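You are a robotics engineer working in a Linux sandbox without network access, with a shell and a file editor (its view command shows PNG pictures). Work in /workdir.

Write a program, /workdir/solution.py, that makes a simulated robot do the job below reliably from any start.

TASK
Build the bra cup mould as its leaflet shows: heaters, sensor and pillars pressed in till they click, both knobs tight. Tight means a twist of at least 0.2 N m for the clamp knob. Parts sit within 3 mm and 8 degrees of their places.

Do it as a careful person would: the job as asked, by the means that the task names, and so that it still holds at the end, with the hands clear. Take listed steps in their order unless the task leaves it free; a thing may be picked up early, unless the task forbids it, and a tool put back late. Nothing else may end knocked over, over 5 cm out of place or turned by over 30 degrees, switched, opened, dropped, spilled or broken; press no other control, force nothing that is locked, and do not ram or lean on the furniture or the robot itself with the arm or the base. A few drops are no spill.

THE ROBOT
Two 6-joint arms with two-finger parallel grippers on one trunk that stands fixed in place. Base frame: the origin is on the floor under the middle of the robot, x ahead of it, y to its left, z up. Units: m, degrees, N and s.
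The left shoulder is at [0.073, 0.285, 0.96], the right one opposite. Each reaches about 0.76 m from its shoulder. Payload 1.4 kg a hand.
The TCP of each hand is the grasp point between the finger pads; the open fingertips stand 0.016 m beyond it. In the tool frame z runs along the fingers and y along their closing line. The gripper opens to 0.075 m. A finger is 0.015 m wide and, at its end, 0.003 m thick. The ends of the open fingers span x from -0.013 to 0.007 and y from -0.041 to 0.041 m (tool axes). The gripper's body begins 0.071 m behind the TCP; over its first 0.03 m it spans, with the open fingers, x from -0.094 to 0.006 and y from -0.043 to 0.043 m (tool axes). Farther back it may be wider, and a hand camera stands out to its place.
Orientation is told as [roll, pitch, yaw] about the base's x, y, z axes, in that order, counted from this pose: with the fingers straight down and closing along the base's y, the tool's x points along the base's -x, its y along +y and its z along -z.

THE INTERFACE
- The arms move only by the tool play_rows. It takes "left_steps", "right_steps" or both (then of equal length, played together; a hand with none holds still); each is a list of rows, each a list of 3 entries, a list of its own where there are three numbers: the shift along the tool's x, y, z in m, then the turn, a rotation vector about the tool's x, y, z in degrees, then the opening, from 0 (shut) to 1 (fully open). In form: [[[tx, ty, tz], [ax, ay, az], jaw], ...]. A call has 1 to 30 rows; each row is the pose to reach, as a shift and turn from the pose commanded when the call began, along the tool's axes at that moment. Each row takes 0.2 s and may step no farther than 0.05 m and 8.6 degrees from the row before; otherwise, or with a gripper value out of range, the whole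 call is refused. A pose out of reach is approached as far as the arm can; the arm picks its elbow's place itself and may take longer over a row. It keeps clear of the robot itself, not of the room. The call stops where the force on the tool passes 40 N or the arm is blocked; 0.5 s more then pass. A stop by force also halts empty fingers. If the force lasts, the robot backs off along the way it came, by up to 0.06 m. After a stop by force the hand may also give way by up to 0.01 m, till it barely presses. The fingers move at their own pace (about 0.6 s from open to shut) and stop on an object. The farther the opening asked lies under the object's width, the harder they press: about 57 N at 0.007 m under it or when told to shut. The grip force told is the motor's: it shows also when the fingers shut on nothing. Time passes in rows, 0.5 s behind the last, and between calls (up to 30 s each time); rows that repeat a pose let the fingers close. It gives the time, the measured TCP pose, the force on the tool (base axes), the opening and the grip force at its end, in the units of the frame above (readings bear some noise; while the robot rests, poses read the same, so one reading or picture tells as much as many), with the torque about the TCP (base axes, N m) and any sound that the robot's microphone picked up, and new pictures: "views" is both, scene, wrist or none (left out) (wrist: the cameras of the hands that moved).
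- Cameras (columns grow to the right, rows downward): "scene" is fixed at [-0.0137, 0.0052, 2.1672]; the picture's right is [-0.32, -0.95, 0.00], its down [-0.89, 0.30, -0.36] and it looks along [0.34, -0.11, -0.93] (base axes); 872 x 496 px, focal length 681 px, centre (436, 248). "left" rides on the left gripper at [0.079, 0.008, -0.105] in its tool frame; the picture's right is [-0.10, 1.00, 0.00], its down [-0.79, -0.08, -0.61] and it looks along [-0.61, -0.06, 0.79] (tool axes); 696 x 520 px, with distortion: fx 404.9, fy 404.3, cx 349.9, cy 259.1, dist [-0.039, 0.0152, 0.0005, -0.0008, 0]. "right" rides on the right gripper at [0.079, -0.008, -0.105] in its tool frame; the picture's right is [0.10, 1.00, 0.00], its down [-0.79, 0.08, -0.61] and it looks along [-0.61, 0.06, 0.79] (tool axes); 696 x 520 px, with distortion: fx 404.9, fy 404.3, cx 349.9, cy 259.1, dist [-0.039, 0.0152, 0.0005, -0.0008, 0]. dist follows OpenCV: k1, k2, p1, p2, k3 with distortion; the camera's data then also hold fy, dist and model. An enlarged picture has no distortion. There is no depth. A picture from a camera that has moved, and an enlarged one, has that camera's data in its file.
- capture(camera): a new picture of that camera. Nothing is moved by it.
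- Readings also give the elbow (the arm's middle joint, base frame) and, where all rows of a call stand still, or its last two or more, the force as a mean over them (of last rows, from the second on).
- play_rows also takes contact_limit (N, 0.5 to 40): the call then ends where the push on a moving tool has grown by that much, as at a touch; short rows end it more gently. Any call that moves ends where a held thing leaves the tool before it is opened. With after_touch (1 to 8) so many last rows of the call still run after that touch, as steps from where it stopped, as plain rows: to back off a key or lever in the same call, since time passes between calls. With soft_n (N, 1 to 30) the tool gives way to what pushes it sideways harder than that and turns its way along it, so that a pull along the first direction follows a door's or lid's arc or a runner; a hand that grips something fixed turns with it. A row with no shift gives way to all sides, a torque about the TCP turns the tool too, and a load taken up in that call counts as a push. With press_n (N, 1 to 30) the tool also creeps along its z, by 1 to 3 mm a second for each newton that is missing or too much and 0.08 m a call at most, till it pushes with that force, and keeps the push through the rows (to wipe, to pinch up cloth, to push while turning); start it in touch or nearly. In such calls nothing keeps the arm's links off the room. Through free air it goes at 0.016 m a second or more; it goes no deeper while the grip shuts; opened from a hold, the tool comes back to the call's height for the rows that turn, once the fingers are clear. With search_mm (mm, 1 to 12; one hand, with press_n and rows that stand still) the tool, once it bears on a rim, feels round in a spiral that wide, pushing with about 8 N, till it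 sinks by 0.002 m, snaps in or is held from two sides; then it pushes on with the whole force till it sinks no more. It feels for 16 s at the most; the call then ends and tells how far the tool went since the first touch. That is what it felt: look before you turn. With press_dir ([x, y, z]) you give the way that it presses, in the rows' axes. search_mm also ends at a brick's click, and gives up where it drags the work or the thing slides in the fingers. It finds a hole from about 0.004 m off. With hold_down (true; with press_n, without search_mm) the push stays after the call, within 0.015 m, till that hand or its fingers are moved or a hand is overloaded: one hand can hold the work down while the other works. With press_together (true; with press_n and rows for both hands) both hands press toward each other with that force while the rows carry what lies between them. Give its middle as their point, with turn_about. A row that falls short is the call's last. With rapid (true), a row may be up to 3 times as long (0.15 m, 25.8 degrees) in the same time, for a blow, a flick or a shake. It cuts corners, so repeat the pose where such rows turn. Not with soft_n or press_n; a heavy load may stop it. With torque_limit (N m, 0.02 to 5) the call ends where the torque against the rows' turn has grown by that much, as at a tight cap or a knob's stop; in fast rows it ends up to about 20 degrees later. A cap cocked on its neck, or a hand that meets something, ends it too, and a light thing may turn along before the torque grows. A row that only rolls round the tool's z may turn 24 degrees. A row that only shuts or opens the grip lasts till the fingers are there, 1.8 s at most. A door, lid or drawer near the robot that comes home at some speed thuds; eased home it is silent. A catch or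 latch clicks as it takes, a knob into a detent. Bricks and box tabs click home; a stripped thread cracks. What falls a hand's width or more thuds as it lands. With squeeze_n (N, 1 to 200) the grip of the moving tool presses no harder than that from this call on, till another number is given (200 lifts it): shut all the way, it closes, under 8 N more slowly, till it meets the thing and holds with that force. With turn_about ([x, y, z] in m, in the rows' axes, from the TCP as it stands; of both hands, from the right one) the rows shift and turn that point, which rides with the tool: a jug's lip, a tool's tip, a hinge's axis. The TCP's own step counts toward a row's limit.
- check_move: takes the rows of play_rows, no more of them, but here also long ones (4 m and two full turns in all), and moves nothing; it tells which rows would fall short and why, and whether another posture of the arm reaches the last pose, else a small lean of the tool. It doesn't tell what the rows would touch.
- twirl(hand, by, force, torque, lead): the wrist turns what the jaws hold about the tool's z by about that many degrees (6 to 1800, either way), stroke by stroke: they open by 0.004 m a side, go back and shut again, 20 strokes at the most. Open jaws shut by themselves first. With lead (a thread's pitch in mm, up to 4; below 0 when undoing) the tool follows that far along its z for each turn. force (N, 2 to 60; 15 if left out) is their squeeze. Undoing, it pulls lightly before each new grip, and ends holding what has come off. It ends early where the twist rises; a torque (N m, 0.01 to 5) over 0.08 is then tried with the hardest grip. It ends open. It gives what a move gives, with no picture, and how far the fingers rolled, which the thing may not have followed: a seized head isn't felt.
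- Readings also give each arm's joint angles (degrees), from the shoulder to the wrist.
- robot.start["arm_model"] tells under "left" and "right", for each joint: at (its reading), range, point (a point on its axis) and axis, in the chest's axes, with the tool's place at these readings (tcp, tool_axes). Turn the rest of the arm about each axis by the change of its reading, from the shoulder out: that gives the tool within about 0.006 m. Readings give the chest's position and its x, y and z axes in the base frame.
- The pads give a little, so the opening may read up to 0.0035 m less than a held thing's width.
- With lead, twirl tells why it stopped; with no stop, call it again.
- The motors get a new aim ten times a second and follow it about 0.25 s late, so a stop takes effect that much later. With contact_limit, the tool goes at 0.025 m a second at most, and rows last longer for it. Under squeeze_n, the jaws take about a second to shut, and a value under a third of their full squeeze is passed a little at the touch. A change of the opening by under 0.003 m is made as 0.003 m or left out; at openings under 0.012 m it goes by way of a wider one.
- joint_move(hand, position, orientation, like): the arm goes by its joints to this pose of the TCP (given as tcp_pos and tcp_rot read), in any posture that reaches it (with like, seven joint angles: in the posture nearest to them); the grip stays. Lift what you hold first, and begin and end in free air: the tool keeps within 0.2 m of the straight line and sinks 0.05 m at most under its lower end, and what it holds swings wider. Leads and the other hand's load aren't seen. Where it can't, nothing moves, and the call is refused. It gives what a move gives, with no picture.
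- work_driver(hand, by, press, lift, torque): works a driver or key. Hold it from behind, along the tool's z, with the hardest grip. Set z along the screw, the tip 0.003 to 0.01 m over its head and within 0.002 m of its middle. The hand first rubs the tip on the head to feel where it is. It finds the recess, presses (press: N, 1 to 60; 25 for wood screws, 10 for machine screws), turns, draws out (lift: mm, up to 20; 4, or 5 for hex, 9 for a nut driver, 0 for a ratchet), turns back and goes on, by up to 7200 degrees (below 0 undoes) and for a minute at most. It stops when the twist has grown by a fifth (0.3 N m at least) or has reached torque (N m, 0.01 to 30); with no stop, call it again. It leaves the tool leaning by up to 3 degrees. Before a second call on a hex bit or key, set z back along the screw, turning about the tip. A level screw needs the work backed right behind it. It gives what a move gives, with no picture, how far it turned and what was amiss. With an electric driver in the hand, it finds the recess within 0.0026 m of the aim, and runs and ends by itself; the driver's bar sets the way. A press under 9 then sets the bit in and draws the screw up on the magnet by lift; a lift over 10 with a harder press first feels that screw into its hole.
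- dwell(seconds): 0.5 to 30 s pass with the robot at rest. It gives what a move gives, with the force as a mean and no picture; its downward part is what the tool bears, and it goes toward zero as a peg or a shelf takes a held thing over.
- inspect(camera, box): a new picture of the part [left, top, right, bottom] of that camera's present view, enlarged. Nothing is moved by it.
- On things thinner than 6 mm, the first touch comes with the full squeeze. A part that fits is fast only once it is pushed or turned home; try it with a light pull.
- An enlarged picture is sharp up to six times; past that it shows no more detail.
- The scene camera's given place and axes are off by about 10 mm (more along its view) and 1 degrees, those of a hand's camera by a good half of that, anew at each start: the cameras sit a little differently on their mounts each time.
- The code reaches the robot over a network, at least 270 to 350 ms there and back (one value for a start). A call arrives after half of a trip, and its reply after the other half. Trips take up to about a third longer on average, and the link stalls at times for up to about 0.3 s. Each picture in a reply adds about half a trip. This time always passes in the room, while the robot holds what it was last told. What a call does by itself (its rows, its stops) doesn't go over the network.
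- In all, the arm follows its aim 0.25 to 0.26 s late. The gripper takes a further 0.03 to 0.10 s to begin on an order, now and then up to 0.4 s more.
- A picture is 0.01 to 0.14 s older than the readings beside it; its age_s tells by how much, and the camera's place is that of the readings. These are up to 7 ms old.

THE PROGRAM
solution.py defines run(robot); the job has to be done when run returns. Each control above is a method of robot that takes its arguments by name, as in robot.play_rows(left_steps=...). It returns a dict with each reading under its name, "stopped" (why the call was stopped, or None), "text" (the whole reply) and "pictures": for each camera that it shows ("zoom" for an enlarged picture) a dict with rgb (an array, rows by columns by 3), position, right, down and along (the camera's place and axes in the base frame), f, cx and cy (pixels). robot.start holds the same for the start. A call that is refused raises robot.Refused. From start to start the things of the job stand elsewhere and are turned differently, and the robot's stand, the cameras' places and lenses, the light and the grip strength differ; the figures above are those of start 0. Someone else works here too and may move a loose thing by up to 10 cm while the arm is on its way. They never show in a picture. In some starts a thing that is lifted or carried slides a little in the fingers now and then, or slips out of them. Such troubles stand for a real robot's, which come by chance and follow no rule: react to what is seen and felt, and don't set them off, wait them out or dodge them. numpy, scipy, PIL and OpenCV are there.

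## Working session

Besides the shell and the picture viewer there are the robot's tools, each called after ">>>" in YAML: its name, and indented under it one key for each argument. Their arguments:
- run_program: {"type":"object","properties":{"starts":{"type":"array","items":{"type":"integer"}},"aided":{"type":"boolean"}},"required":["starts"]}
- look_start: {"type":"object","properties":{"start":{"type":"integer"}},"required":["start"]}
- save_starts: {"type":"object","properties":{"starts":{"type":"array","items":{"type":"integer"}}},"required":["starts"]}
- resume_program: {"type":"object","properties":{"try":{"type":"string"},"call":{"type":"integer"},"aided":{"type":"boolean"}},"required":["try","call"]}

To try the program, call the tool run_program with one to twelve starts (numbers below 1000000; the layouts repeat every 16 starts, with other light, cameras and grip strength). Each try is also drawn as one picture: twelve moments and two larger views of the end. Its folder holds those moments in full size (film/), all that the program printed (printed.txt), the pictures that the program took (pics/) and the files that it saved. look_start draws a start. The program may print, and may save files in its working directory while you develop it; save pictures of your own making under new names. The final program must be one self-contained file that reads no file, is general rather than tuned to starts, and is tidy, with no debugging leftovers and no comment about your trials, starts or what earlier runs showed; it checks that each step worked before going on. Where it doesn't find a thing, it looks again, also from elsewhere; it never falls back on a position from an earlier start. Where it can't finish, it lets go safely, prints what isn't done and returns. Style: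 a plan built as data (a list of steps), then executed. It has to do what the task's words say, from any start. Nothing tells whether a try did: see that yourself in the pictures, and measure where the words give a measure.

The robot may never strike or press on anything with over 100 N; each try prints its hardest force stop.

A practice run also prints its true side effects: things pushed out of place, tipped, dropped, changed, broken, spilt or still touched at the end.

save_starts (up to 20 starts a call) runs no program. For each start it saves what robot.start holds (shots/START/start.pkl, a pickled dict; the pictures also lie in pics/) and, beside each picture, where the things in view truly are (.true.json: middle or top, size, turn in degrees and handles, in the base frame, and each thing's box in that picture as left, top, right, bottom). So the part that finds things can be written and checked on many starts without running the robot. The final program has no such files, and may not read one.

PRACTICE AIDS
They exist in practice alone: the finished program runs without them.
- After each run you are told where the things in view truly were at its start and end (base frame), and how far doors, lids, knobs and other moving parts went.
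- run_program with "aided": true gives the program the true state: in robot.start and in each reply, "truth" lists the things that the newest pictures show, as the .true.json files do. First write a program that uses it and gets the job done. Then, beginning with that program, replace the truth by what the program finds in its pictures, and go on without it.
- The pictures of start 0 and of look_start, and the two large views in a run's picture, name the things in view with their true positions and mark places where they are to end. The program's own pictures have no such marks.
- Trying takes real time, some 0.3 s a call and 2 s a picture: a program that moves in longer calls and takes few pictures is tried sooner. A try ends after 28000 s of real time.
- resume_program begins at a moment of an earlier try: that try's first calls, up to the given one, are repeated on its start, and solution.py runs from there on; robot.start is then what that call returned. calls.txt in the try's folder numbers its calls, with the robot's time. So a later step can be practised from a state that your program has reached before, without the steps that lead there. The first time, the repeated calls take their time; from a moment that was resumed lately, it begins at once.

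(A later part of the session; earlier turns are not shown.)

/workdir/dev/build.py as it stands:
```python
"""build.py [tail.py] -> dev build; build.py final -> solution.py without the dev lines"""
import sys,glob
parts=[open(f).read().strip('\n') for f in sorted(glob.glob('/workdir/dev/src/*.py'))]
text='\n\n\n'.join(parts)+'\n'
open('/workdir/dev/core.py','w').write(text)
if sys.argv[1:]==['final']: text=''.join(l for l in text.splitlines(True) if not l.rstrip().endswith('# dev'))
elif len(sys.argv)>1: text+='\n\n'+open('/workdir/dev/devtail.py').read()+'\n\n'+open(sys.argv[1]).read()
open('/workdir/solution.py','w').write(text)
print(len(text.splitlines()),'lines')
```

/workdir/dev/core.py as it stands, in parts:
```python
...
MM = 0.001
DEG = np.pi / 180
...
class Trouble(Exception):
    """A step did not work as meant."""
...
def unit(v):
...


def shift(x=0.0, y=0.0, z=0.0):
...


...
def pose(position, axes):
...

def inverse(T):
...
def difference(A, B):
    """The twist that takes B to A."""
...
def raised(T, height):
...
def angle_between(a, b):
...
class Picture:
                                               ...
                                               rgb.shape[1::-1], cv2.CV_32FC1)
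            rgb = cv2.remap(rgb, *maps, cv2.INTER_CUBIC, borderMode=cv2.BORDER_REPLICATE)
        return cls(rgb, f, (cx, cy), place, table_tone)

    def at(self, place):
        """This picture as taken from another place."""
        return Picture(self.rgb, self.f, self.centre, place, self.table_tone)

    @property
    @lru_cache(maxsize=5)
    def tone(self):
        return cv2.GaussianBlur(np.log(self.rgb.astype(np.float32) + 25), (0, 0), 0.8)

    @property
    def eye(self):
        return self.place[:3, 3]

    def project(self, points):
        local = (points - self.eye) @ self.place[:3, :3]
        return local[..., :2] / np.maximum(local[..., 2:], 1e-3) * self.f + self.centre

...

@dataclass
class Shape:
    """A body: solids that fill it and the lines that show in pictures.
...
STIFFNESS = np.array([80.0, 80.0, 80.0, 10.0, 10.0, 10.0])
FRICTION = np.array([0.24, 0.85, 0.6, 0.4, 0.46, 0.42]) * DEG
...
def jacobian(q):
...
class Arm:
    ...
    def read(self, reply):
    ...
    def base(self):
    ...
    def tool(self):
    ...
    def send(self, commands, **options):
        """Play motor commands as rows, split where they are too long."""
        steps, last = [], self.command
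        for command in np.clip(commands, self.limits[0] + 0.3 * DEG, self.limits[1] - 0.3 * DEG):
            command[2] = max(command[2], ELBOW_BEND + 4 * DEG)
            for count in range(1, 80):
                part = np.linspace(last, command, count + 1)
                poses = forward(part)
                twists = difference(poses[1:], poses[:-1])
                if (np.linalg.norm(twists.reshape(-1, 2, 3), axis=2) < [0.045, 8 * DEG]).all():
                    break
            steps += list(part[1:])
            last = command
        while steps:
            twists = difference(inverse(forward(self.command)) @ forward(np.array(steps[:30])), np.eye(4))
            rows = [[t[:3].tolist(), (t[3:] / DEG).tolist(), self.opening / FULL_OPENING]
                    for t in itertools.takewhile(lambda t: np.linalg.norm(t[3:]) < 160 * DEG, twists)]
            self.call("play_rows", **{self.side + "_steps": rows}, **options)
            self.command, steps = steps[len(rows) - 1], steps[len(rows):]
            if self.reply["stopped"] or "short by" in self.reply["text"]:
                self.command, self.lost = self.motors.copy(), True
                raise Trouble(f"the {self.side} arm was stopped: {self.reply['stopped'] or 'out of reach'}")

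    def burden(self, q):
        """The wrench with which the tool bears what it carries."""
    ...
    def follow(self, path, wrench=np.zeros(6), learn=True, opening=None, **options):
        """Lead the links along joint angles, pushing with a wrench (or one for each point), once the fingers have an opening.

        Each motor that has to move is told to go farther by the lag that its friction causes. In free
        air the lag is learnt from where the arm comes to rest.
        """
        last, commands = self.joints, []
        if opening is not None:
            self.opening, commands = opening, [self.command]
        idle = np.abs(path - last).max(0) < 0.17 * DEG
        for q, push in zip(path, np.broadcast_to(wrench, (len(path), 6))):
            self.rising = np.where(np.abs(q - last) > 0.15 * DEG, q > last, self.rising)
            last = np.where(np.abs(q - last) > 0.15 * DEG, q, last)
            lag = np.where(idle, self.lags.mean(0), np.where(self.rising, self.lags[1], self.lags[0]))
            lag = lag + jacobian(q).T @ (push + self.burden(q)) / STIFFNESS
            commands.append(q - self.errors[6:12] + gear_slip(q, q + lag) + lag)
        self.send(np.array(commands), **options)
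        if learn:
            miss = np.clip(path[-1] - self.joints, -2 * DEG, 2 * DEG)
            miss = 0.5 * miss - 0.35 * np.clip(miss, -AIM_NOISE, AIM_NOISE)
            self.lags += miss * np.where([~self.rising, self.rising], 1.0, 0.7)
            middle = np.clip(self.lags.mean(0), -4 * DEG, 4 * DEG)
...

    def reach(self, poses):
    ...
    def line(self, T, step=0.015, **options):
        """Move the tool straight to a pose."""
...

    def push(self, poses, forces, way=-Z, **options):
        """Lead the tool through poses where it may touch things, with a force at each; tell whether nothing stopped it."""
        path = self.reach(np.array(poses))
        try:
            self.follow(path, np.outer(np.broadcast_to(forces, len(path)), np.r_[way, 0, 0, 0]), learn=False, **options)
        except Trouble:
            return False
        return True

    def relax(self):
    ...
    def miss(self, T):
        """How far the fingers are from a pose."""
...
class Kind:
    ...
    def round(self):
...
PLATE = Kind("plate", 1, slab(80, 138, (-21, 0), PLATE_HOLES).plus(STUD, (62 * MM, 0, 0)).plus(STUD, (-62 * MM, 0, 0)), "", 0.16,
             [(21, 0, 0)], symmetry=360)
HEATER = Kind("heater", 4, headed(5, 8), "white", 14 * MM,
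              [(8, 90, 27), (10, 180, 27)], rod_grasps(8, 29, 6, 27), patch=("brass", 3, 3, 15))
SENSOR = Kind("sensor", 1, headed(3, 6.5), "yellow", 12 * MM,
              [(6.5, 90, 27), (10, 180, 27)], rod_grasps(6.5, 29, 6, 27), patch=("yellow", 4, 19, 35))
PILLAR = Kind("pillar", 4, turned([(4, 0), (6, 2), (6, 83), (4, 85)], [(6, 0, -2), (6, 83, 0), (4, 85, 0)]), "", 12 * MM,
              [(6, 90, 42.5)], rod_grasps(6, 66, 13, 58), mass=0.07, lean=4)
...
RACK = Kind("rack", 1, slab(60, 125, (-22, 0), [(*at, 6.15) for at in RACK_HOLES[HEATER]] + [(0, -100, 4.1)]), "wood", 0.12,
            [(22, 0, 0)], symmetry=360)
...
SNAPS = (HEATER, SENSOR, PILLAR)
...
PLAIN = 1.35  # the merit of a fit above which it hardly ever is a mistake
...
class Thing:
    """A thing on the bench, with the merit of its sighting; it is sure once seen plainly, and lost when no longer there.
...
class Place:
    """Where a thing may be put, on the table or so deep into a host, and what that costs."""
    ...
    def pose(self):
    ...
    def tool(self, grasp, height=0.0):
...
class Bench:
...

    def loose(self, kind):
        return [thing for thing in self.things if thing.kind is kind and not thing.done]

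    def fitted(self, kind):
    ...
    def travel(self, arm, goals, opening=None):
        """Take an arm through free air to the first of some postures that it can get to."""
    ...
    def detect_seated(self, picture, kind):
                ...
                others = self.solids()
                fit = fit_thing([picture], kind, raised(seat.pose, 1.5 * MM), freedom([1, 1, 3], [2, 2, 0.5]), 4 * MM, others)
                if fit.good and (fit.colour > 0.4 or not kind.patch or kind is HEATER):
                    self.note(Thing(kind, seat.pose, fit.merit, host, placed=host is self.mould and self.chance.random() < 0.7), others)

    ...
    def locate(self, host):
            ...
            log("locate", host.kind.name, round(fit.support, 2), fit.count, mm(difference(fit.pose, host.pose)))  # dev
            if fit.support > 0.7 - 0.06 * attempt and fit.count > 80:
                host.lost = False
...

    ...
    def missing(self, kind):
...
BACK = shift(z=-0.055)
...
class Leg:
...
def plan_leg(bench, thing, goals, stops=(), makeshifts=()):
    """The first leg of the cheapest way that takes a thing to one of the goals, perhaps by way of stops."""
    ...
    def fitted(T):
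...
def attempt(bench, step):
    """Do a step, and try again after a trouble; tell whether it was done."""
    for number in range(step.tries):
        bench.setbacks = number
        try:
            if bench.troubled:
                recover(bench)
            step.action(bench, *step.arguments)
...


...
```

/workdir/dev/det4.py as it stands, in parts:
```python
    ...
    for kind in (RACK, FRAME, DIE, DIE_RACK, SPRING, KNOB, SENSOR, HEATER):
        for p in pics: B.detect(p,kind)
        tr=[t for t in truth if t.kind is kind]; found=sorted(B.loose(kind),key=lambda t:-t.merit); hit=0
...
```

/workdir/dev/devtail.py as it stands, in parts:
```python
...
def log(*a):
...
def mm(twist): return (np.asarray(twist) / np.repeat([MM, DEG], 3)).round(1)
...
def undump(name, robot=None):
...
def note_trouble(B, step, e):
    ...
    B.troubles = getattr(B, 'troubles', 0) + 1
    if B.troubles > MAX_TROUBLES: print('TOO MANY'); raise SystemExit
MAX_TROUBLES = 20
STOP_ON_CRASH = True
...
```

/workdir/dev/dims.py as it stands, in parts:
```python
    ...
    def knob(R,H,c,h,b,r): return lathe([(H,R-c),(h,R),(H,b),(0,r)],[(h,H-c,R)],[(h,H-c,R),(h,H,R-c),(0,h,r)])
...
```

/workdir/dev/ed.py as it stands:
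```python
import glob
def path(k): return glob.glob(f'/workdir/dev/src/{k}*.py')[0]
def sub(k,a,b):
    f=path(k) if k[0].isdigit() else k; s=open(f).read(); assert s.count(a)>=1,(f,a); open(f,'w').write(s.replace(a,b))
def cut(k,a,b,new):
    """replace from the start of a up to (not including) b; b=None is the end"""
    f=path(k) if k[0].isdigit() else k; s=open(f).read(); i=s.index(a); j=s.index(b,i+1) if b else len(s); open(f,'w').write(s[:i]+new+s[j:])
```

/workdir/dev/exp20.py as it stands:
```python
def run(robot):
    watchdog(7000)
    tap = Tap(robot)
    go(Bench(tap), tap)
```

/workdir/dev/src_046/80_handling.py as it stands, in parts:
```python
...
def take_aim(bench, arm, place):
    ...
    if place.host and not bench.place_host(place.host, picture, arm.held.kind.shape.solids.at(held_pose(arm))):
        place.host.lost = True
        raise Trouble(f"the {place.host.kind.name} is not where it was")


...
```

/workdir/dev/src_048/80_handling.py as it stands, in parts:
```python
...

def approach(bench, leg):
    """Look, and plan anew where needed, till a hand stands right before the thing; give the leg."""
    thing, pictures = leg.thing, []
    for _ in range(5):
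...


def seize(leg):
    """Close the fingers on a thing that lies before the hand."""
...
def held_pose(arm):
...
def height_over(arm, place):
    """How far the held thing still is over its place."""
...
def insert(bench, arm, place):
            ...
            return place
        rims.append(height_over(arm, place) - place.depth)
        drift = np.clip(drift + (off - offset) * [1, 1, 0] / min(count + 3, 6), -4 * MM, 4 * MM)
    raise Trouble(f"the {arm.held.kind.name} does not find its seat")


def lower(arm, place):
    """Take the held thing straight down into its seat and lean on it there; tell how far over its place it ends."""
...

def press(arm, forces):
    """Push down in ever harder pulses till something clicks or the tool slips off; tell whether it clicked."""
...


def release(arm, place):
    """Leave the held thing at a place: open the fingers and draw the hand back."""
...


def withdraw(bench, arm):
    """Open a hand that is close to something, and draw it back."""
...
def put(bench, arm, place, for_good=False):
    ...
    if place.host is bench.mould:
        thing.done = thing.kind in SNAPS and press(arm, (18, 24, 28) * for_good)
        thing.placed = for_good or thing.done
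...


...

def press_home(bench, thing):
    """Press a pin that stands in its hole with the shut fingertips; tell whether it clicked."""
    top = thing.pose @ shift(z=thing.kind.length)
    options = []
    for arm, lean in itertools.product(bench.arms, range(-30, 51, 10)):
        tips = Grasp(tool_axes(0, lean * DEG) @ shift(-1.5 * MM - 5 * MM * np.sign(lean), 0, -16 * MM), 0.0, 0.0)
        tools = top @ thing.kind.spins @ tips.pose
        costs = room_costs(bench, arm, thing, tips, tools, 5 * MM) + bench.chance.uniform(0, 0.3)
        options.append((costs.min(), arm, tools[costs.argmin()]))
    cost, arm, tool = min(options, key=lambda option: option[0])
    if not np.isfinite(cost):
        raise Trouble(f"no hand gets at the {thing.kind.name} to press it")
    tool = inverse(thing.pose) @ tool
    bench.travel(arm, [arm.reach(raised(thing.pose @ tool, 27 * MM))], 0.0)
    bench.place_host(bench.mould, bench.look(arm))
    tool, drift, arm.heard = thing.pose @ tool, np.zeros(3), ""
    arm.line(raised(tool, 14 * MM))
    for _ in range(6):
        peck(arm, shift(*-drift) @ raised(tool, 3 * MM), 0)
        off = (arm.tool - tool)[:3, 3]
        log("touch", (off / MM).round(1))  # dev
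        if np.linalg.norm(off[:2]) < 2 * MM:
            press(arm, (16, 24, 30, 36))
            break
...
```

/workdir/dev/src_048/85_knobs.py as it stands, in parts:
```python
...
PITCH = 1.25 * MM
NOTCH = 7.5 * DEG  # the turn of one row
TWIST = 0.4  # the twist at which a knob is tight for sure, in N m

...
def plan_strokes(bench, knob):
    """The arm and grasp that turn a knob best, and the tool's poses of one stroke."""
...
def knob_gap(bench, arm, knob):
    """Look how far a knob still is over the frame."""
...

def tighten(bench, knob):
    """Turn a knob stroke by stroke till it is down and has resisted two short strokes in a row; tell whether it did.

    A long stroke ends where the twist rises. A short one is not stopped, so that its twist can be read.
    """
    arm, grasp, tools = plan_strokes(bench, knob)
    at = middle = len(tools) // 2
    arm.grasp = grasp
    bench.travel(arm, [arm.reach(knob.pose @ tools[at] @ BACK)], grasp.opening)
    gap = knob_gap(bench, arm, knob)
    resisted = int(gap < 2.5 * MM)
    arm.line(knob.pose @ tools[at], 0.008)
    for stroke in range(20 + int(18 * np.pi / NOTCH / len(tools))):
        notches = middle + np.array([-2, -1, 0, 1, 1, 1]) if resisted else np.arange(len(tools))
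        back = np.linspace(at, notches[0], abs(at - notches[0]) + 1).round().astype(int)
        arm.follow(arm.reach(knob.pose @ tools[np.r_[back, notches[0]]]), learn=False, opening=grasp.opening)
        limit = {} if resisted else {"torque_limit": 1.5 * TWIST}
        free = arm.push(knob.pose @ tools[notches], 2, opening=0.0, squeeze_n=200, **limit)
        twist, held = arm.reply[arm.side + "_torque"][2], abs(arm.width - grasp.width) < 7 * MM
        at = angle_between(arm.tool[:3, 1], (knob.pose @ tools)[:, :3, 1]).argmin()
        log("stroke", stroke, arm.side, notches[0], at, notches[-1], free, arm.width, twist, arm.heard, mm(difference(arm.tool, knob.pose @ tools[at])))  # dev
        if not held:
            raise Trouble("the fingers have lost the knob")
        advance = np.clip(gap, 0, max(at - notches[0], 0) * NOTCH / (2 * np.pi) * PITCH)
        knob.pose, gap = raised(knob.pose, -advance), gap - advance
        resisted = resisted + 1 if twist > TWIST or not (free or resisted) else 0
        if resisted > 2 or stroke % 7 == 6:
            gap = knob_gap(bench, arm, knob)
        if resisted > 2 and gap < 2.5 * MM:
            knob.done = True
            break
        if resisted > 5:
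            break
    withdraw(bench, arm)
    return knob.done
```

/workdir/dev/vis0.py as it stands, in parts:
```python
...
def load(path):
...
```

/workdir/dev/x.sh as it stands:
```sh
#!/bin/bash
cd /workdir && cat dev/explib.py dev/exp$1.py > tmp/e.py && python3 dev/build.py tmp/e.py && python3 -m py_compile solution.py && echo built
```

```bash
cd /workdir; cat > tmp/e2.py <<'E'
import sys; sys.path[:0]=['/workdir/dev']
from ed import *
sub('60','or not kind.patch or kind is HEATER):','or not kind.patch or kind is HEATER and fit.merit > PLAIN):')
# --- arm: rapid rows, friction under load, wrenches
sub('30','''        steps, last = [], self.command
''','''        steps, last, longest = [], self.command, np.array([0.045, 8 * DEG]) * (3 if options.get("rapid") else 1)
''')
sub('30','axis=2) < [0.045, 8 * DEG]).all():','axis=2) < longest).all():')
sub('30','''            lag = lag + jacobian(q).T @ (push + self.burden(q)) / STIFFNESS
''','''            strain = jacobian(q).T @ push / STIFFNESS
            lag = lag + strain + jacobian(q).T @ self.burden(q) / STIFFNESS + idle * np.clip(strain / 8, -FRICTION, FRICTION)
''')
sub('30','''        """Lead the tool through poses where it may touch things, with a force at each; tell whether nothing stopped it."""
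        path = self.reach(np.array(poses))
        try:
            self.follow(path, np.outer(np.broadcast_to(forces, len(path)), np.r_[way, 0, 0, 0]), learn=False, **options)
''','''        """Lead the tool through poses where it may touch things, with a force at each; tell whether nothing stopped it.

        The forces act along a way, and at a lever from the TCP.
        """
        path = self.reach(np.array(poses))
        try:
            self.follow(path, np.outer(np.broadcast_to(forces, len(path)), np.r_[way, np.cross(lever, way)]), learn=False, **options)
''')
sub('30','def push(self, poses, forces, way=-Z, **options):','def push(self, poses, forces, way=-Z, lever=np.zeros(3), **options):')
cut('80','def press(arm, forces):','def release(','''def press(arm, point, forces):
    """Push down on a point in ever harder pulses till something clicks or the tool slips off; tell whether it clicked.

    From pulse to pulse the push is rocked a little to and fro, so that a pin does not jam in its hole.
    """
    start, ahead = arm.tool, unit((point - arm.base[:3, 3]) * [1, 1, 0])
    for force, rock in zip(forces, itertools.cycle((0, 0, 1, -1))):
        if "snap" not in arm.heard and arm.miss(start) < 14 * MM:
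            pulse = force * np.array([0.3, 0.7, 1, 1, 1, 0.5, 0.1])
            arm.push([arm.tool] * len(pulse), pulse, lever=point - start[:3, 3] + rock * 7 * MM * ahead, rapid=True)
            log("press", force, arm.heard, arm.reply["stopped"], ((arm.tool - start)[:3, 3] / MM).round(1))  # dev
    return "snap" in arm.heard


''')
sub('80','press(arm, (18, 24, 28) * for_good)','press(arm, held_pose(arm)[:3, 3], PRESSES * for_good)')
sub('80','''

def approach(bench, leg):''','''PRESSES = (20, 26, 31, 31, 35, 35)  # in N


def approach(bench, leg):''')
sub('80','''def press_home(bench, thing):
    """Press a pin that stands in its hole with the shut fingertips; tell whether it clicked."""
''','''def press_home(bench, thing):
    """Take a new hold of a pin that stands in its hole and press it; tell whether it clicked."""
    leg = plan_leg(bench, thing, [Place(thing.pose)])
    if thing.kind is not PILLAR and (not leg or bench.setbacks % 2 == 0):
        return poke_home(bench, thing)
    if not leg:
        raise Trouble(f"no hand gets at the {thing.kind.name} to press it")
    leg = approach(bench, leg)
    arm, seat = leg.arm, Place(inverse(bench.mould.pose) @ thing.pose, host=bench.mould)
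    seize(leg)
    arm.heard = ""
    try:
        thing.done = press(arm, thing.middle, PRESSES[1:])
    finally:
        release(arm, seat)
    return thing.done


def poke_home(bench, thing):
    """Press a pin with a broad head with the shut fingertips; tell whether it clicked."""
''')
sub('80','press(arm, (16, 24, 30, 36))','press(arm, (arm.tool @ shift(z=16 * MM))[:3, 3], (22, 30, 35))')
# --- insert: a seat that is taken
sub('80','''        rims.append(height_over(arm, place) - place.depth)
''','''        rims.append(height_over(arm, place) - place.depth)
        if len(rims) > 1 and min(rims) > 12 * MM:
            if bench.missing(arm.held.kind) > 0:
                bench.things.append(Thing(arm.held.kind, place.pose, host=place.host, sure=True, placed=place.host is bench.mould))
            raise Trouble(f"the seat for the {arm.held.kind.name} is not free")
''')
sub('80','''    raise Trouble(f"the {arm.held.kind.name} does not find its seat")''','''    place.host.lost = True
    raise Trouble(f"the {arm.held.kind.name} does not find its seat")''')
# --- knobs
sub('85','TWIST = 0.4 ','TWIST = 0.33')
sub('85','TWIST = 0.33 #','TWIST = 0.33  #')
cut('85','def tighten(',None,'''def tighten(bench, knob):
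    """Turn a knob stroke by stroke till it is down and has resisted three strokes; tell whether it did.

    A long stroke ends where the twist rises. The last ones are short and not stopped, so that their twist can be read.
    """
    arm, grasp, tools = plan_strokes(bench, knob)
    at = middle = len(tools) // 2
    arm.grasp, twists = grasp, []
    bench.travel(arm, [arm.reach(knob.pose @ tools[at] @ BACK)], grasp.opening)
    gap = knob_gap(bench, arm, knob)
    arm.line(knob.pose @ tools[at], 0.008)
    for stroke in range(30 + int(18 * np.pi / NOTCH / len(tools))):
        short = twists or gap < 2.2 * MM
        half = 2 if twists else 4
        notches = np.clip(middle + np.minimum(np.arange(-half, half + 2), half - 1), 0, len(tools) - 1) if short else np.arange(len(tools))
        back = np.linspace(at, notches[0], abs(at - notches[0]) + 1).round().astype(int)
        arm.follow(arm.reach(knob.pose @ tools[np.r_[back, notches[0]]]), learn=False, opening=grasp.opening)
        free = arm.push(knob.pose @ tools[notches], 2, opening=0.0, squeeze_n=200, **{} if short else {"torque_limit": 0.6})
        twist, held = arm.reply[arm.side + "_torque"][2], abs(arm.width - grasp.width) < 7 * MM
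        at = angle_between(arm.tool[:3, 1], (knob.pose @ tools)[:, :3, 1]).argmin()
        log("stroke", stroke, arm.side, notches[0], at, notches[-1], free, arm.width, twist, arm.heard, mm(difference(arm.tool, knob.pose @ tools[at])))  # dev
        if not held:
            raise Trouble("the fingers have lost the knob")
        advance = np.clip(gap, 0, max(at - notches[0], 0) * NOTCH / (2 * np.pi) * PITCH)
        knob.pose, gap = raised(knob.pose, -advance), gap - advance
        twists = twists + [twist] if twist > TWIST / 2 or not free else []
        tight = np.sum(np.greater(twists, TWIST)) > 2
        if tight or stroke % 7 == 6:
            gap = knob_gap(bench, arm, knob)
        knob.done = tight and gap < 2.5 * MM
        if knob.done or len(twists) > 8:
            break
    withdraw(bench, arm)
    return knob.done
''')
# --- patience
sub('90','''    for number in range(step.tries):
        bench.setbacks = number
''','''    for number in range(step.tries):
        bench.setbacks = number
        if number and bench.time > PATIENCE:
            break
''')
sub('90','''@dataclass
class Step:''','''PATIENCE = 6000  # the time after which a step is not tried again, in s


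@dataclass
class Step:''')
sub('60','''    def loose(self, kind):''','''    @property
    def time(self):
        return max(arm.reply["time"] for arm in self.arms)

    def loose(self, kind):''')
E
python3 tmp/e2.py; python3 dev/build.py dev/exp20.py; sed -n 1,8p dev/src/80_handling.py; sed -n 1,8p dev/src/85_knobs.py; cat dev/src/50_motion.py
```

```text
2798 lines
# ------------------------------------------------------------------ taking and putting

PECKS = np.array([(0, 0)] * 4 + [(radius * np.cos(2.4 * k), radius * np.sin(2.4 * k))
                                 for k, radius in enumerate(np.linspace(0.6, 2.8, 16))]) * MM
PRESSES = (20, 26, 31, 31, 35, 35)  # in N


def approach(bench, leg):
# ------------------------------------------------------------------ turning the knobs

PITCH = 1.25 * MM
NOTCH = 7.5 * DEG  # the turn of one row
TWIST = 0.33  # the twist at which a knob is tight for sure, in N m


def swing(bench, arm, knob, grasp):
# ------------------------------------------------------------------ moving clear of things

# A finger in slices along the tool's z: from, to, back edge, front edge and thickness, in mm.
FINGER_SLICES = np.array([(16, 11, -4, 7, 3.5), (11, 4, -8, 7, 5), (4, -6, -13, 8, 8), (-6, -18, -20, 9, 11),
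                          (-18, -30, -29, 10, 15), (-30, -42, -42, 12, 19), (-42, -51, -64, 13, 22),
                          (-51, -66, -93, 15, 26)])


def hand_solids(opening):
    """Fingers and gripper body in the tool frame."""
    solids = box((-0.094, 0.018), (-0.05, 0.05), (-0.1, -0.066))
    for high, low, back, front, thick in FINGER_SLICES * MM:
        for sense in (-1, 1):
            solids += box((back, front), sorted([sense * opening / 2, sense * (opening / 2 + thick)]), (low, high))
    return solids


def camera_solids(arm):
    return box((-0.01, 0.01), (-0.01, 0.01), (-0.024, 0)).at(arm.given_mount)


def arm_solids(arm, q, hand):
    """Boxes round an arm's links and its camera, with those of its hand."""
    shoulder, elbow, pitch, yaw, tcp = (arm.base @ T for T in link_frames(q))
    thick = (-0.036, 0.036)
    return (box(thick, thick, (0, UPPER_ARM + 0.03)).at(shoulder) + box((-0.06, 0.036), thick, (-0.03, FOREARM + 0.03)).at(elbow)
            + box(thick, thick, (-0.03, WRIST + 0.03)).at(pitch) + box((-0.03, 0.03), (-0.03, 0.03), (-0.03, 0.07)).at(yaw)
            + (hand + camera_solids(arm) + box((-0.02, 0.08), (-0.012, 0.012), (-0.13, -0.112))).at(tcp))


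def berth(arm, q):
    """The room round an arm that the other one keeps out of."""
    solids = arm_solids(arm, q, box((-0.094, 0.018), (-0.055, 0.055), (-0.1, 0.01)))
    return Solids(solids.poses, solids.halves + 0.05, solids.rounds)


def skin(solids, spacing=9 * MM):
    """Points that cover the surface of some solids."""
    points = []
    for T, half, is_round in zip(solids.poses, solids.halves, solids.rounds):
        local = np.stack(grid(*[np.linspace(-1, 1, int(2 * h / spacing) + 2) for h in half]), 1)
        local = local[np.abs(local).max(1) > 0.999]
        if is_round:
            local[:, :2] = unit(local[:, :2]) * np.abs(local[:, :2]).max(1, keepdims=True)
        points.append(apply(T, local * half))
    return np.concatenate(points)


@lru_cache(maxsize=64)
def hand_balls(arm, opening):
    """Balls (x, y, z, radius) in the tool frame that cover the hand and its camera with a margin."""
    points = np.unique(np.round(skin(hand_solids(opening), 14 * MM) / (2 * MM)), axis=0, return_index=True)[1]
    points = skin(hand_solids(opening), 14 * MM)[points]
    camera = camera_solids(arm)
    rod = np.linspace(camera.poses[0, :3, 3], [-0.02, 0, -0.122], 9)[1:]
    motor = np.linspace([-HAND_OFFSET, 0, -0.11], [-HAND_OFFSET, 0, -HAND_LENGTH], 4)
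    return np.vstack([np.c_[group, np.broadcast_to(radius, len(group))] for group, radius in (
        (points, np.clip(-0.03 * points[:, 2], 0, 3 * MM)), (skin(camera, 0.02), 2.5 * MM), (rod, 0.012), (motor, 0.036))])


def laden_balls(arm, opening):
    """The hand's balls with those of the thing that it holds."""
    if not arm.held:
        return hand_balls(arm, opening)
    load = skin(arm.held.kind.shape.solids.at(inverse(arm.grasp.pose)), max(9 * MM, arm.held.kind.size / 6))
    return np.r_[hand_balls(arm, opening), np.c_[load, np.zeros(len(load))]]


def lowest(arm, q, balls):
    """The height of the lowest of the tool's balls, for each q."""
    tcp = arm.base @ forward(q)
    return np.min(tcp[..., 2, :3] @ balls[:, :3].T - balls[:, 3], -1) + tcp[..., 2, 3]


def clearance(arm, q, solids, balls):
    """The least gap between the arm with these balls on its tool and the solids, for each q."""
    _, elbow, pitch, yaw, tcp = (arm.base @ T for T in link_frames(q))
    links = np.stack([yaw[:, :3, 3]] + [pitch[:, :3, 3] * (1 - k) + elbow[:, :3, 3] * k for k in (0, 0.2, 0.4, 0.6)], 1)
    points = np.concatenate([apply(tcp, balls[:, :3]), links], 1)
    radii = np.r_[balls[:, 3], np.full(links.shape[1], 0.04)]
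    gaps = np.empty(points.shape[:2])
    for group, far in ((radii < 0.01, 0.035), (radii >= 0.01, 0.07)):
        gaps[:, group] = solids.distance(points[:, group], far) - radii[group]
    return gaps.min(1)


def joint_path(corners, stride=0.03):
    """Joint angles through some corners, in even steps that ease off at both ends."""
    weights = np.array([0.55, 0.55, 0.4, 0.3, 0.3, 0.25])
    lengths = np.r_[0, np.cumsum(np.linalg.norm(np.diff(corners, axis=0) * weights, axis=1) + 1e-9)]
    count = int(lengths[-1] / stride) + 2
    even = np.arange(1, count + 1) / count
    along = lengths[-1] * (even - np.sin(2 * np.pi * even) / (2 * np.pi) * min(1.0, 6 / count))
    return np.stack([np.interp(along, lengths, column) for column in np.transpose(corners)], 1)


def route(arm, start, goal, solids, balls, chance):
    """A joint path that keeps clear, by lifting at the shoulder, folding the arm or swerving on the way."""
    def detours(q):
        lifted = [q - [0, angle * DEG, 0, 0, 0, 0] for angle in (0, 5, 11, 20)]
        return lifted + [q + share * (arm.rest - q) * [0, 1, 1, 1, 1, 0] for share in (0.5, 1.0)]

    ends, ups, downs = np.array([start, goal]), detours(start), detours(goal)
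    pairs = sorted(itertools.product(range(6), repeat=2), key=sum)
    ways = [[ups[a], downs[b]] for a, b in pairs] + [[ups[a], arm.rest, downs[b]] for a, b in pairs[:10]]
    ways += [[ups[a], (ups[k] + downs[k]) / 2 + chance.normal(size=6) * (8 + 3 * k) * DEG, downs[b] + chance.normal(size=6) * 2 * b * DEG]
             for a, b, k in chance.integers([6, 6, 5], size=(400, 3)) // np.repeat([[2, 2, 1], [1, 1, 1]], 200, 0)]
    end_gaps, end_heights = clearance(arm, ends, solids, balls) - 2 * MM, lowest(arm, ends, balls) - 3 * MM
    best, best_merit = None, -np.inf
    for count, way in enumerate(ways):
        handicap = count * 0.1 * MM
        if best_merit >= -handicap or count > 100 and best is not None:
            break
        corners = np.array([start, *way, goal])
        path = joint_path(corners, 0.014)
        away = np.linalg.norm(forward(path)[:, None, :3, 3] - forward(ends)[:, :3, 3], axis=2)
        spare = (lowest(arm, path, balls) - np.minimum((end_heights + 0.5 * np.maximum(away - 0.02, 0)).min(1), TABLE + 0.07)).min()
        if spare > max(best_merit + handicap, -0.01) and arm.room(corners).min() >= min(0.0, arm.room(ends).min()):
            gaps = clearance(arm, path, solids, balls)
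            least, ample = ((gaps - np.minimum((end_gaps + slope * away).min(1), 0.02)).min() for slope in (0.2, 0.45))
            if least > -0.01 and min(spare, ample, 0.0) - handicap > best_merit:
                best, best_merit = joint_path(corners), min(spare, ample, 0.0) - handicap
    return best


def viewpoints(arm, targets, distances, slants, solids, chance):
    """Joint angles, drawn by chance, from which the camera sees a target a little above the fingertips."""
    count = 6000
    heading, spin = chance.uniform(-np.pi, np.pi, (2, count))
    cameras = (shift(*chance.choice(targets, count).T) @ tool_axes(heading, chance.uniform(*slants, count) * DEG, spin)
               @ shift(z=-chance.uniform(*distances, count)) @ rot("x", -14 * DEG))
    q = arm.solve(cameras @ inverse(arm.mount))
    q = q[arm.room(q) > 6 * DEG][:150]
    balls = hand_balls(arm, FULL_OPENING)
    return q[(clearance(arm, q, solids, balls) > 0.025) & (lowest(arm, q, balls) > TABLE + 0.05)]


def watching_posture(arm, point):
    """A folded posture in which the camera sees a point well above the fingers."""
    def misfit(q):
        x, y, z = apply(inverse(arm.base @ forward(q) @ arm.mount), point[None])[0]
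        return np.r_[np.arctan2([x, y], z) / (2 * DEG) + [0, 8], (q - FOLDED) / ([10, 5, 5, 4, 15, 30] * np.array(DEG))]

    return least_squares(misfit, FOLDED, bounds=arm.limits + arm.errors[6:12] + [[4 * DEG], [-4 * DEG]]).x
```

```bash
cd /workdir; python3 - <<'E'
import sys; sys.path[:0]=['/workdir/dev']
from ed import *
sub('80','''        if len(rims) > 1 and min(rims) > 12 * MM:
            if bench.missing(arm.held.kind) > 0:
                bench.things.append(Thing(arm.held.kind, place.pose, host=place.host, sure=True, placed=place.host is bench.mould))
''','''        if min(rims) > 12 * MM and bench.missing(arm.held.kind) > 0:
            bench.things.append(Thing(arm.held.kind, place.pose, host=place.host, sure=True, placed=place.host is bench.mould))
''')
sub('60','''            if fit.support > 0.7 - 0.06 * attempt and fit.count > 80:''','''            unmoved = np.linalg.norm(difference(fit.pose, host.pose) * np.repeat([1, 0.1], 3)) < 0.015
            if fit.support > 0.7 - 0.06 * attempt - 0.15 * unmoved and fit.count > 80:''')
E
python3 dev/build.py dev/exp20.py; grep -v "^   #" runs/048_start31/log.txt | grep -n "TROUBLE\|^seize\|^sift\|^recheck" | sed -n '30,75p' | cut -c1-150; cat tmp/tt.py
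```

```text
2798 lines
69:seize sensor right miss [ 1.  -1.8 -4.7  0.2  0.2  0.2] tilt 5
75:recheck heater 0.72 0.71 117 1.0 [ 0.  -1.1 -0.2 -0.2 -0.1 -0.1]
76:recheck heater 0.56 0.66 148 1.0 [-0.8 -0.4  0.3 -0.2 -0.1 -0.3]
77:seize heater right miss [ 1.3  0.   1.   0.1 -0.1 -0.3] tilt 0
81:recheck heater 0.67 0.68 77 1.0 [ 1.1 -4.  -0.8  0.1 -0.   0.1]
82:recheck heater 0.57 0.8 57 nan [-0.1 -0.8 -1.6  0.1  0.   0.1]
83:seize heater left miss [ 3.5  0.4  0.3  0.   0.1 -0.2] tilt 53
97:recheck heater 0.7 0.7 94 1.0 [ 0.7 -1.1  0.5 -0.  -0.   0. ]
98:recheck heater 0.76 0.69 104 1.0 [-0.2  0.  -0.  -0.  -0.1 -0. ]
99:seize heater right miss [ 1.1 -0.1  0.4  0.1  0.2 -0.2] tilt 0
103:recheck heater 0.62 0.6 91 1.0 [ 0.1 -1.6  0.3  0.1 -0.  -0.2]
104:recheck heater 0.62 0.59 47 nan [ 0.  -0.2  0.1  0.  -0.   0.1]
105:seize heater right miss [ 1.6  0.5  0.8  0.   0.2 -0.1] tilt 53
126:TROUBLE 244 fit heater 2 of 4 : the heater is not in its seat @ fit_part
127:recheck heater 0.17 0.15 76 nan [-44.4   9.3  -0.1   0.   -0.  -91. ]
128:sift heater 0.97 False [562. -49. 748.]
131:recheck heater 0.65 0.64 114 1.0 [ 1.5 -1.9 -0.7  0.1  0.1  1.2]
132:recheck heater 0.7 0.77 119 1.0 [ 2.   1.4 -4.6  0.6  0.3  0.2]
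133:seize heater right miss [ 0.4 -0.8  0.3 -0.1  0.1  0.2] tilt 23
136:recheck heater 0.74 0.76 87 1.0 [ 4.6  0.8  0.6  0.1  0.1 -0.9]
137:recheck heater 0.63 0.45 47 nan [-0.2  0.2  0.9  0.3  0.2  0.1]
138:seize heater right miss [ 0.8  0.7 -0.2 -0.2  0.2 -0.1] tilt 53
182:TROUBLE 400 fit heater 2 of 4 : the heater does not find its seat @ fit_part>move>carry>put>insert
196:recheck heater 0.78 0.78 77 nan [-0.4  0.1  0.5  0.  -0.1  0. ]
198:recheck heater 0.7 0.7 57 nan [-0.6  0.1  0.4  0.  -0.1  0. ]
199:seize heater right miss [-1.3 -0.9  0.9  0.1 -0.2  0.3] tilt 15
236:TROUBLE 474 fit heater 2 of 4 : the heater does not find its seat @ fit_part>move>carry>put>insert
247:recheck heater 0.87 0.87 44 nan [ 0.  -0.1  1.8 -0.1 -0.2 -0. ]
249:recheck heater 0.78 0.79 74 nan [ 0.1 -0.  -0.2 -0.1  0.  -0. ]
250:seize heater right miss [-1.   0.   0.3  0.1 -0.1  0.1] tilt 1
283:recheck heater 0.86 0.86 124 1.0 [ 5.1 -2.8 -2.9  0.2 -0.   1.9]
284:recheck heater 0.66 0.84 127 1.0 [ 2.9  0.9 -5.8  0.5 -0.1  0.8]
285:seize heater right miss [-2.3 -0.1  2.6 -0.  -0.6 -0. ] tilt 21
288:recheck heater 0.0 0.0 77 0.0 [ 2.7  0.3 -0.1 -0.  -0.  10. ]
289:TROUBLE 558 fit heater 3 of 4 : the heater is not where it was @ fit_part>move>carry>approach
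290:recheck heater 0.75 0.75 107 1.0 [-0.3  1.7 -0.2  0.1 -0.   1. ]
291:sift heater 1.37 True [304. -98. 748.]
293:recheck heater 0.76 0.76 68 nan [ 1.5 -1.2 -0.4  0.1 -0.  -0.5]
294:recheck heater 0.54 0.54 89 nan [-0.   0.1 -0.3  0.3 -0.  -0.4]
295:seize heater left miss [ 0.1  1.  -0.5  0.1 -0.1 -0.1] tilt 45
307:recheck heater 0.55 0.56 90 1.0 [-1.6  7.8  0.1 -0.3 -0.   0.2]
308:sift heater 0.97 True [427. -44. 771.]
310:recheck heater 0.49 0.49 96 1.0 [-0.6 -2.  -0.4  0.2 -0.1 -0. ]
311:recheck heater 0.36 0.6 85 1.0 [-0.  -0.1 -0.5  0.2 -0.1 -0. ]
312:seize heater right miss [ 0.9 -0.6  0.3  0.4 -0.   0.4] tilt 37
313:TROUBLE 725 fit heater 4 of 4 : the fingers missed the heater @ fit_part>move>carry>seize
import sys; sys.path[:0]=['/workdir/dev']
from truth import *
T=truths(sys.argv[1]); last=None
for k in sorted(T):
    f=[(t['centre'],t['yaw'],t['tilt']) for t in T[k] if sys.argv[2] in t['name']]
    if int(sys.argv[3])<=k<=int(sys.argv[4]) and f and f!=last: print('  truth',k,*f); last=f
```

```bash
cd /workdir; cat > tmp/t1.py <<'E'
import sys; sys.path[:0]=['/workdir/dev']
from world import *
import glob
class Fake:
    class Refused(Exception): pass
    n=0
    def __init__(s,arm): s.arm=arm
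    def play_rows(s,**k):
        rows=k[s.arm.side+'_steps']; P=np.array([[0,0,0]]+[r[0] for r in rows]); R=Rotation.from_rotvec(np.array([[0,0,0]]+[r[1] for r in rows]),degrees=True)
        print(len(rows),{a:b for a,b in k.items() if 'steps' not in a},'steps mm',(np.linalg.norm(np.diff(P,axis=0),axis=1)*1000).round(),'deg',np.degrees((R[:-1].inv()*R[1:]).magnitude()).round())
        return dict(s.arm.reply,stopped=None,text='',heard=None)
for run,n in (('048_start25',420),('048_start16',200)):
    fs=sorted(int(f.split('aim')[-1][:-4]) for f in glob.glob(f'/workdir/runs/{run}/aim*.pkl')); n=min(fs,key=lambda k:abs(k-n))
    B=undump(f'/workdir/runs/{run}/aim{n}.pkl'); arm,place=B.aim; arm.robot=Fake(arm); arm.heard=''
    press(arm,held_pose(arm)[:3,3],PRESSES)
    print(B.time)
for twists in ([],[1]):
  for L in (20,7,4):
    middle=L//2; half=2 if twists else 4
    print(np.clip(middle + np.minimum(np.arange(-half, half + 2), half - 1), 0, L - 1))
B=load('048_start25',None)
for t in [t for t in B.things if t.kind in SNAPS and t.done]:
    t.done=False; B.things=[u for u in B.things if u.kind in (PLATE,HEATER,SENSOR,PILLAR,RACK)]
    leg=plan_leg(B,t,[Place(t.pose)]); print(t.kind.name,t.middle.round(3),leg and (leg.arm.side,round(np.arccos(-(t.pose@leg.spin@leg.grasp.pose)[2,2])/DEG))); t.done=True
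E
python3 tmp/t1.py; timeout 300 python3 dev/det4.py 048_start30 048_start25 2>&1 | tail -3
```

```text
7 {'rapid': True} steps mm [ 69.  96.  65.   0.   0. 112.  99.] deg [12. 16. 11.  0.  0. 19. 16.]
8 {'rapid': True} steps mm [ 72. 120.  80.   0.   0.  67.  70. 127.] deg [11. 20. 14.  0.  0. 12. 12. 20.]
10 {'rapid': True} steps mm [85. 72. 69. 94.  0.  0. 78. 83. 75. 78.] deg [14. 12. 12. 18.  0.  0. 15. 15. 12. 12.]
10 {'rapid': True} steps mm [73. 69. 67. 91.  0.  0. 76. 80. 72. 75.] deg [11. 11. 11. 17.  0.  0. 14. 14. 12. 12.]
10 {'rapid': True} steps mm [ 92.  78.  75. 101.   0.   0.  84.  90.  81.  85.] deg [15. 13. 13. 19.  0.  0. 16. 16. 14. 14.]
10 {'rapid': True} steps mm [ 86.  78.  75. 101.   0.   0.  84.  90.  81.  85.] deg [14. 13. 13. 19.  0.  0. 16. 16. 14. 14.]
1207.4
7 {'rapid': True} steps mm [32. 43. 32.  0.  0. 53. 44.] deg [7. 8. 6. 0. 0. 9. 8.]
7 {'rapid': True} steps mm [32. 56. 40.  0.  0. 68. 57.] deg [ 6. 10.  7.  0.  0. 12. 10.]
7 {'rapid': True} steps mm [38. 67. 47.  0.  0. 80. 69.] deg [ 7. 12.  9.  0.  0. 15. 12.]
7 {'rapid': True} steps mm [33. 65. 45.  0.  0. 77. 66.] deg [ 6. 11.  9.  0.  0. 14. 11.]
7 {'rapid': True} steps mm [41. 74. 50.  0.  0. 87. 76.] deg [ 7. 13. 10.  0.  0. 17. 13.]
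7 {'rapid': True} steps mm [38. 74. 50.  0.  0. 87. 76.] deg [ 7. 13. 10.  0.  0. 17. 13.]
640.3
[ 6  7  8  9 10 11 12 13 13 13]
[0 0 1 2 3 4 5 6 6 6]
[0 0 0 1 2 3 3 3 3 3]
[ 8  9 10 11 11 11]
[1 2 3 4 4 4]
[0 1 2 3 3 3]
pillar [ 0.66 -0.07  0.79] ('right', 50)
pillar [ 0.66 -0.31  0.79] ('right', 40)
pillar [ 0.53 -0.07  0.79] ('right', 15)
pillar [ 0.53 -0.31  0.79] ('right', 15)
sensor [ 0.56 -0.19  0.77] ('right', 15)
heater [ 0.66 -0.12  0.77] ('right', 40)
heater [ 0.53 -0.25  0.77] ('right', 1)
heater [ 0.53 -0.12  0.77] ('right', 1)
heater [ 0.66 -0.25  0.77] ('right', 30)
048_start30 17p bare 0.62: rack 2.1 frame 3.5 die 3.8 3.7 1.1G 0.9G die r 2.9 sprin 2.2 1.5 1.4 MISS knob 2.6 2.1 senso 1.5 heate 2.5 2.1 2.0 0.9G MISS 48s 234 MB
048_start25 17p bare 0.62: rack 2.8 frame 3.2 die 3.5 2.2 1.3G 1.2G 1.0G die r 1.5G MISS sprin 2.0 1.9 1.8 1.7?18 1.3?20 MISS knob 2.5 2.4 senso 1.2 heate 2.3 1.6 1.2 1.1 36s 234 MB
```

```bash
cd /workdir; sed -i 's/B.detect(p,kind)/B.detect(p,kind,witnesses=pics)/' dev/det4.py; python3 - <<'E'
import sys; sys.path[:0]=['/workdir/dev']
from ed import *
sub('/workdir/dev/devtail.py',"    if B.troubles > MAX_TROUBLES:","    B.not_home = getattr(B, 'not_home', 0) + ('not home' in str(e))\n    if B.troubles > MAX_TROUBLES or B.not_home > 2 and not B.fitted(HEATER):")
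sub('/workdir/dev/devtail.py',"MAX_TROUBLES = 20","MAX_TROUBLES = 14")
E
sed -i 's/watchdog(7000)/watchdog(8500)/' dev/exp20.py; dev/x.sh 20; (timeout 400 python3 dev/det4.py 048_start30 048_start25 048_start21 > tmp/a.txt 2>&1 &); timeout 400 python3 dev/det4.py 048_start31 048_start27 047_start7; sleep 5; cat tmp/a.txt
```

```text
2801 lines
built
048_start31 20p bare 0.63: rack 1.3 frame 2.8 die 3.0 2.5 0.4G die r 2.1 sprin 1.5 1.2 1.0 1.0 knob 1.3 1.3 senso 0.9 heate 2.3 1.6 1.5 1.2 48s 235 MB
048_start27 21p bare 0.60: rack 2.2 frame 2.6 die 2.9 1.9 die r 2.7 sprin 1.9 1.4 1.2 1.2 knob 2.0 1.6 senso 1.4 heate 2.0 1.3 1.1 1.1 62s 240 MB
047_start7 23p bare 0.63: rack 2.2 frame 2.2 die 3.2 2.4 die r MISS sprin 1.7 1.6 1.4 1.3 knob 2.0 1.8 senso 1.0 heate 1.6 1.5 1.4 MISS 62s 245 MB
048_start30 17p bare 0.62: rack 2.0 frame 2.7 die 3.0 2.7 0.7G 0.7G die r 2.6 sprin 1.6 1.5 1.2 MISS knob 2.0 1.9 senso 1.1 heate 1.9 1.8 1.5 0.5G MISS 53s 228 MB
048_start25 17p bare 0.62: rack 2.4 frame 2.9 die 3.0 2.0 1.0G 0.6G 0.4G die r 1.1 sprin 1.9 1.5 1.3 0.5?18 0.1G MISS knob 2.2 2.1 senso 0.8 heate 1.9 1.2 1.1 0.9 52s 234 MB
048_start21 24p bare 0.60: rack 2.6 frame 2.7 die 3.0 2.1 die r 1.9 sprin 1.9 1.5 1.2?13 1.1 MISS knob 2.4 2.2 senso 1.2 heate 1.6 1.6 1.4 0.9 64s 247 MB
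```

```bash
cd /workdir; rm -rf dev/src_049; cp -r dev/src dev/src_049; df -h /workdir | tail -1; du -sh runs/048_start16; free -m | head -2
```

```text
/dev/vda        252G   12G   70G  15% /
206M	runs/048_start16
               total        used        free      shared  buff/cache   available
Mem:            3984         360        3311          13         567        3624
```

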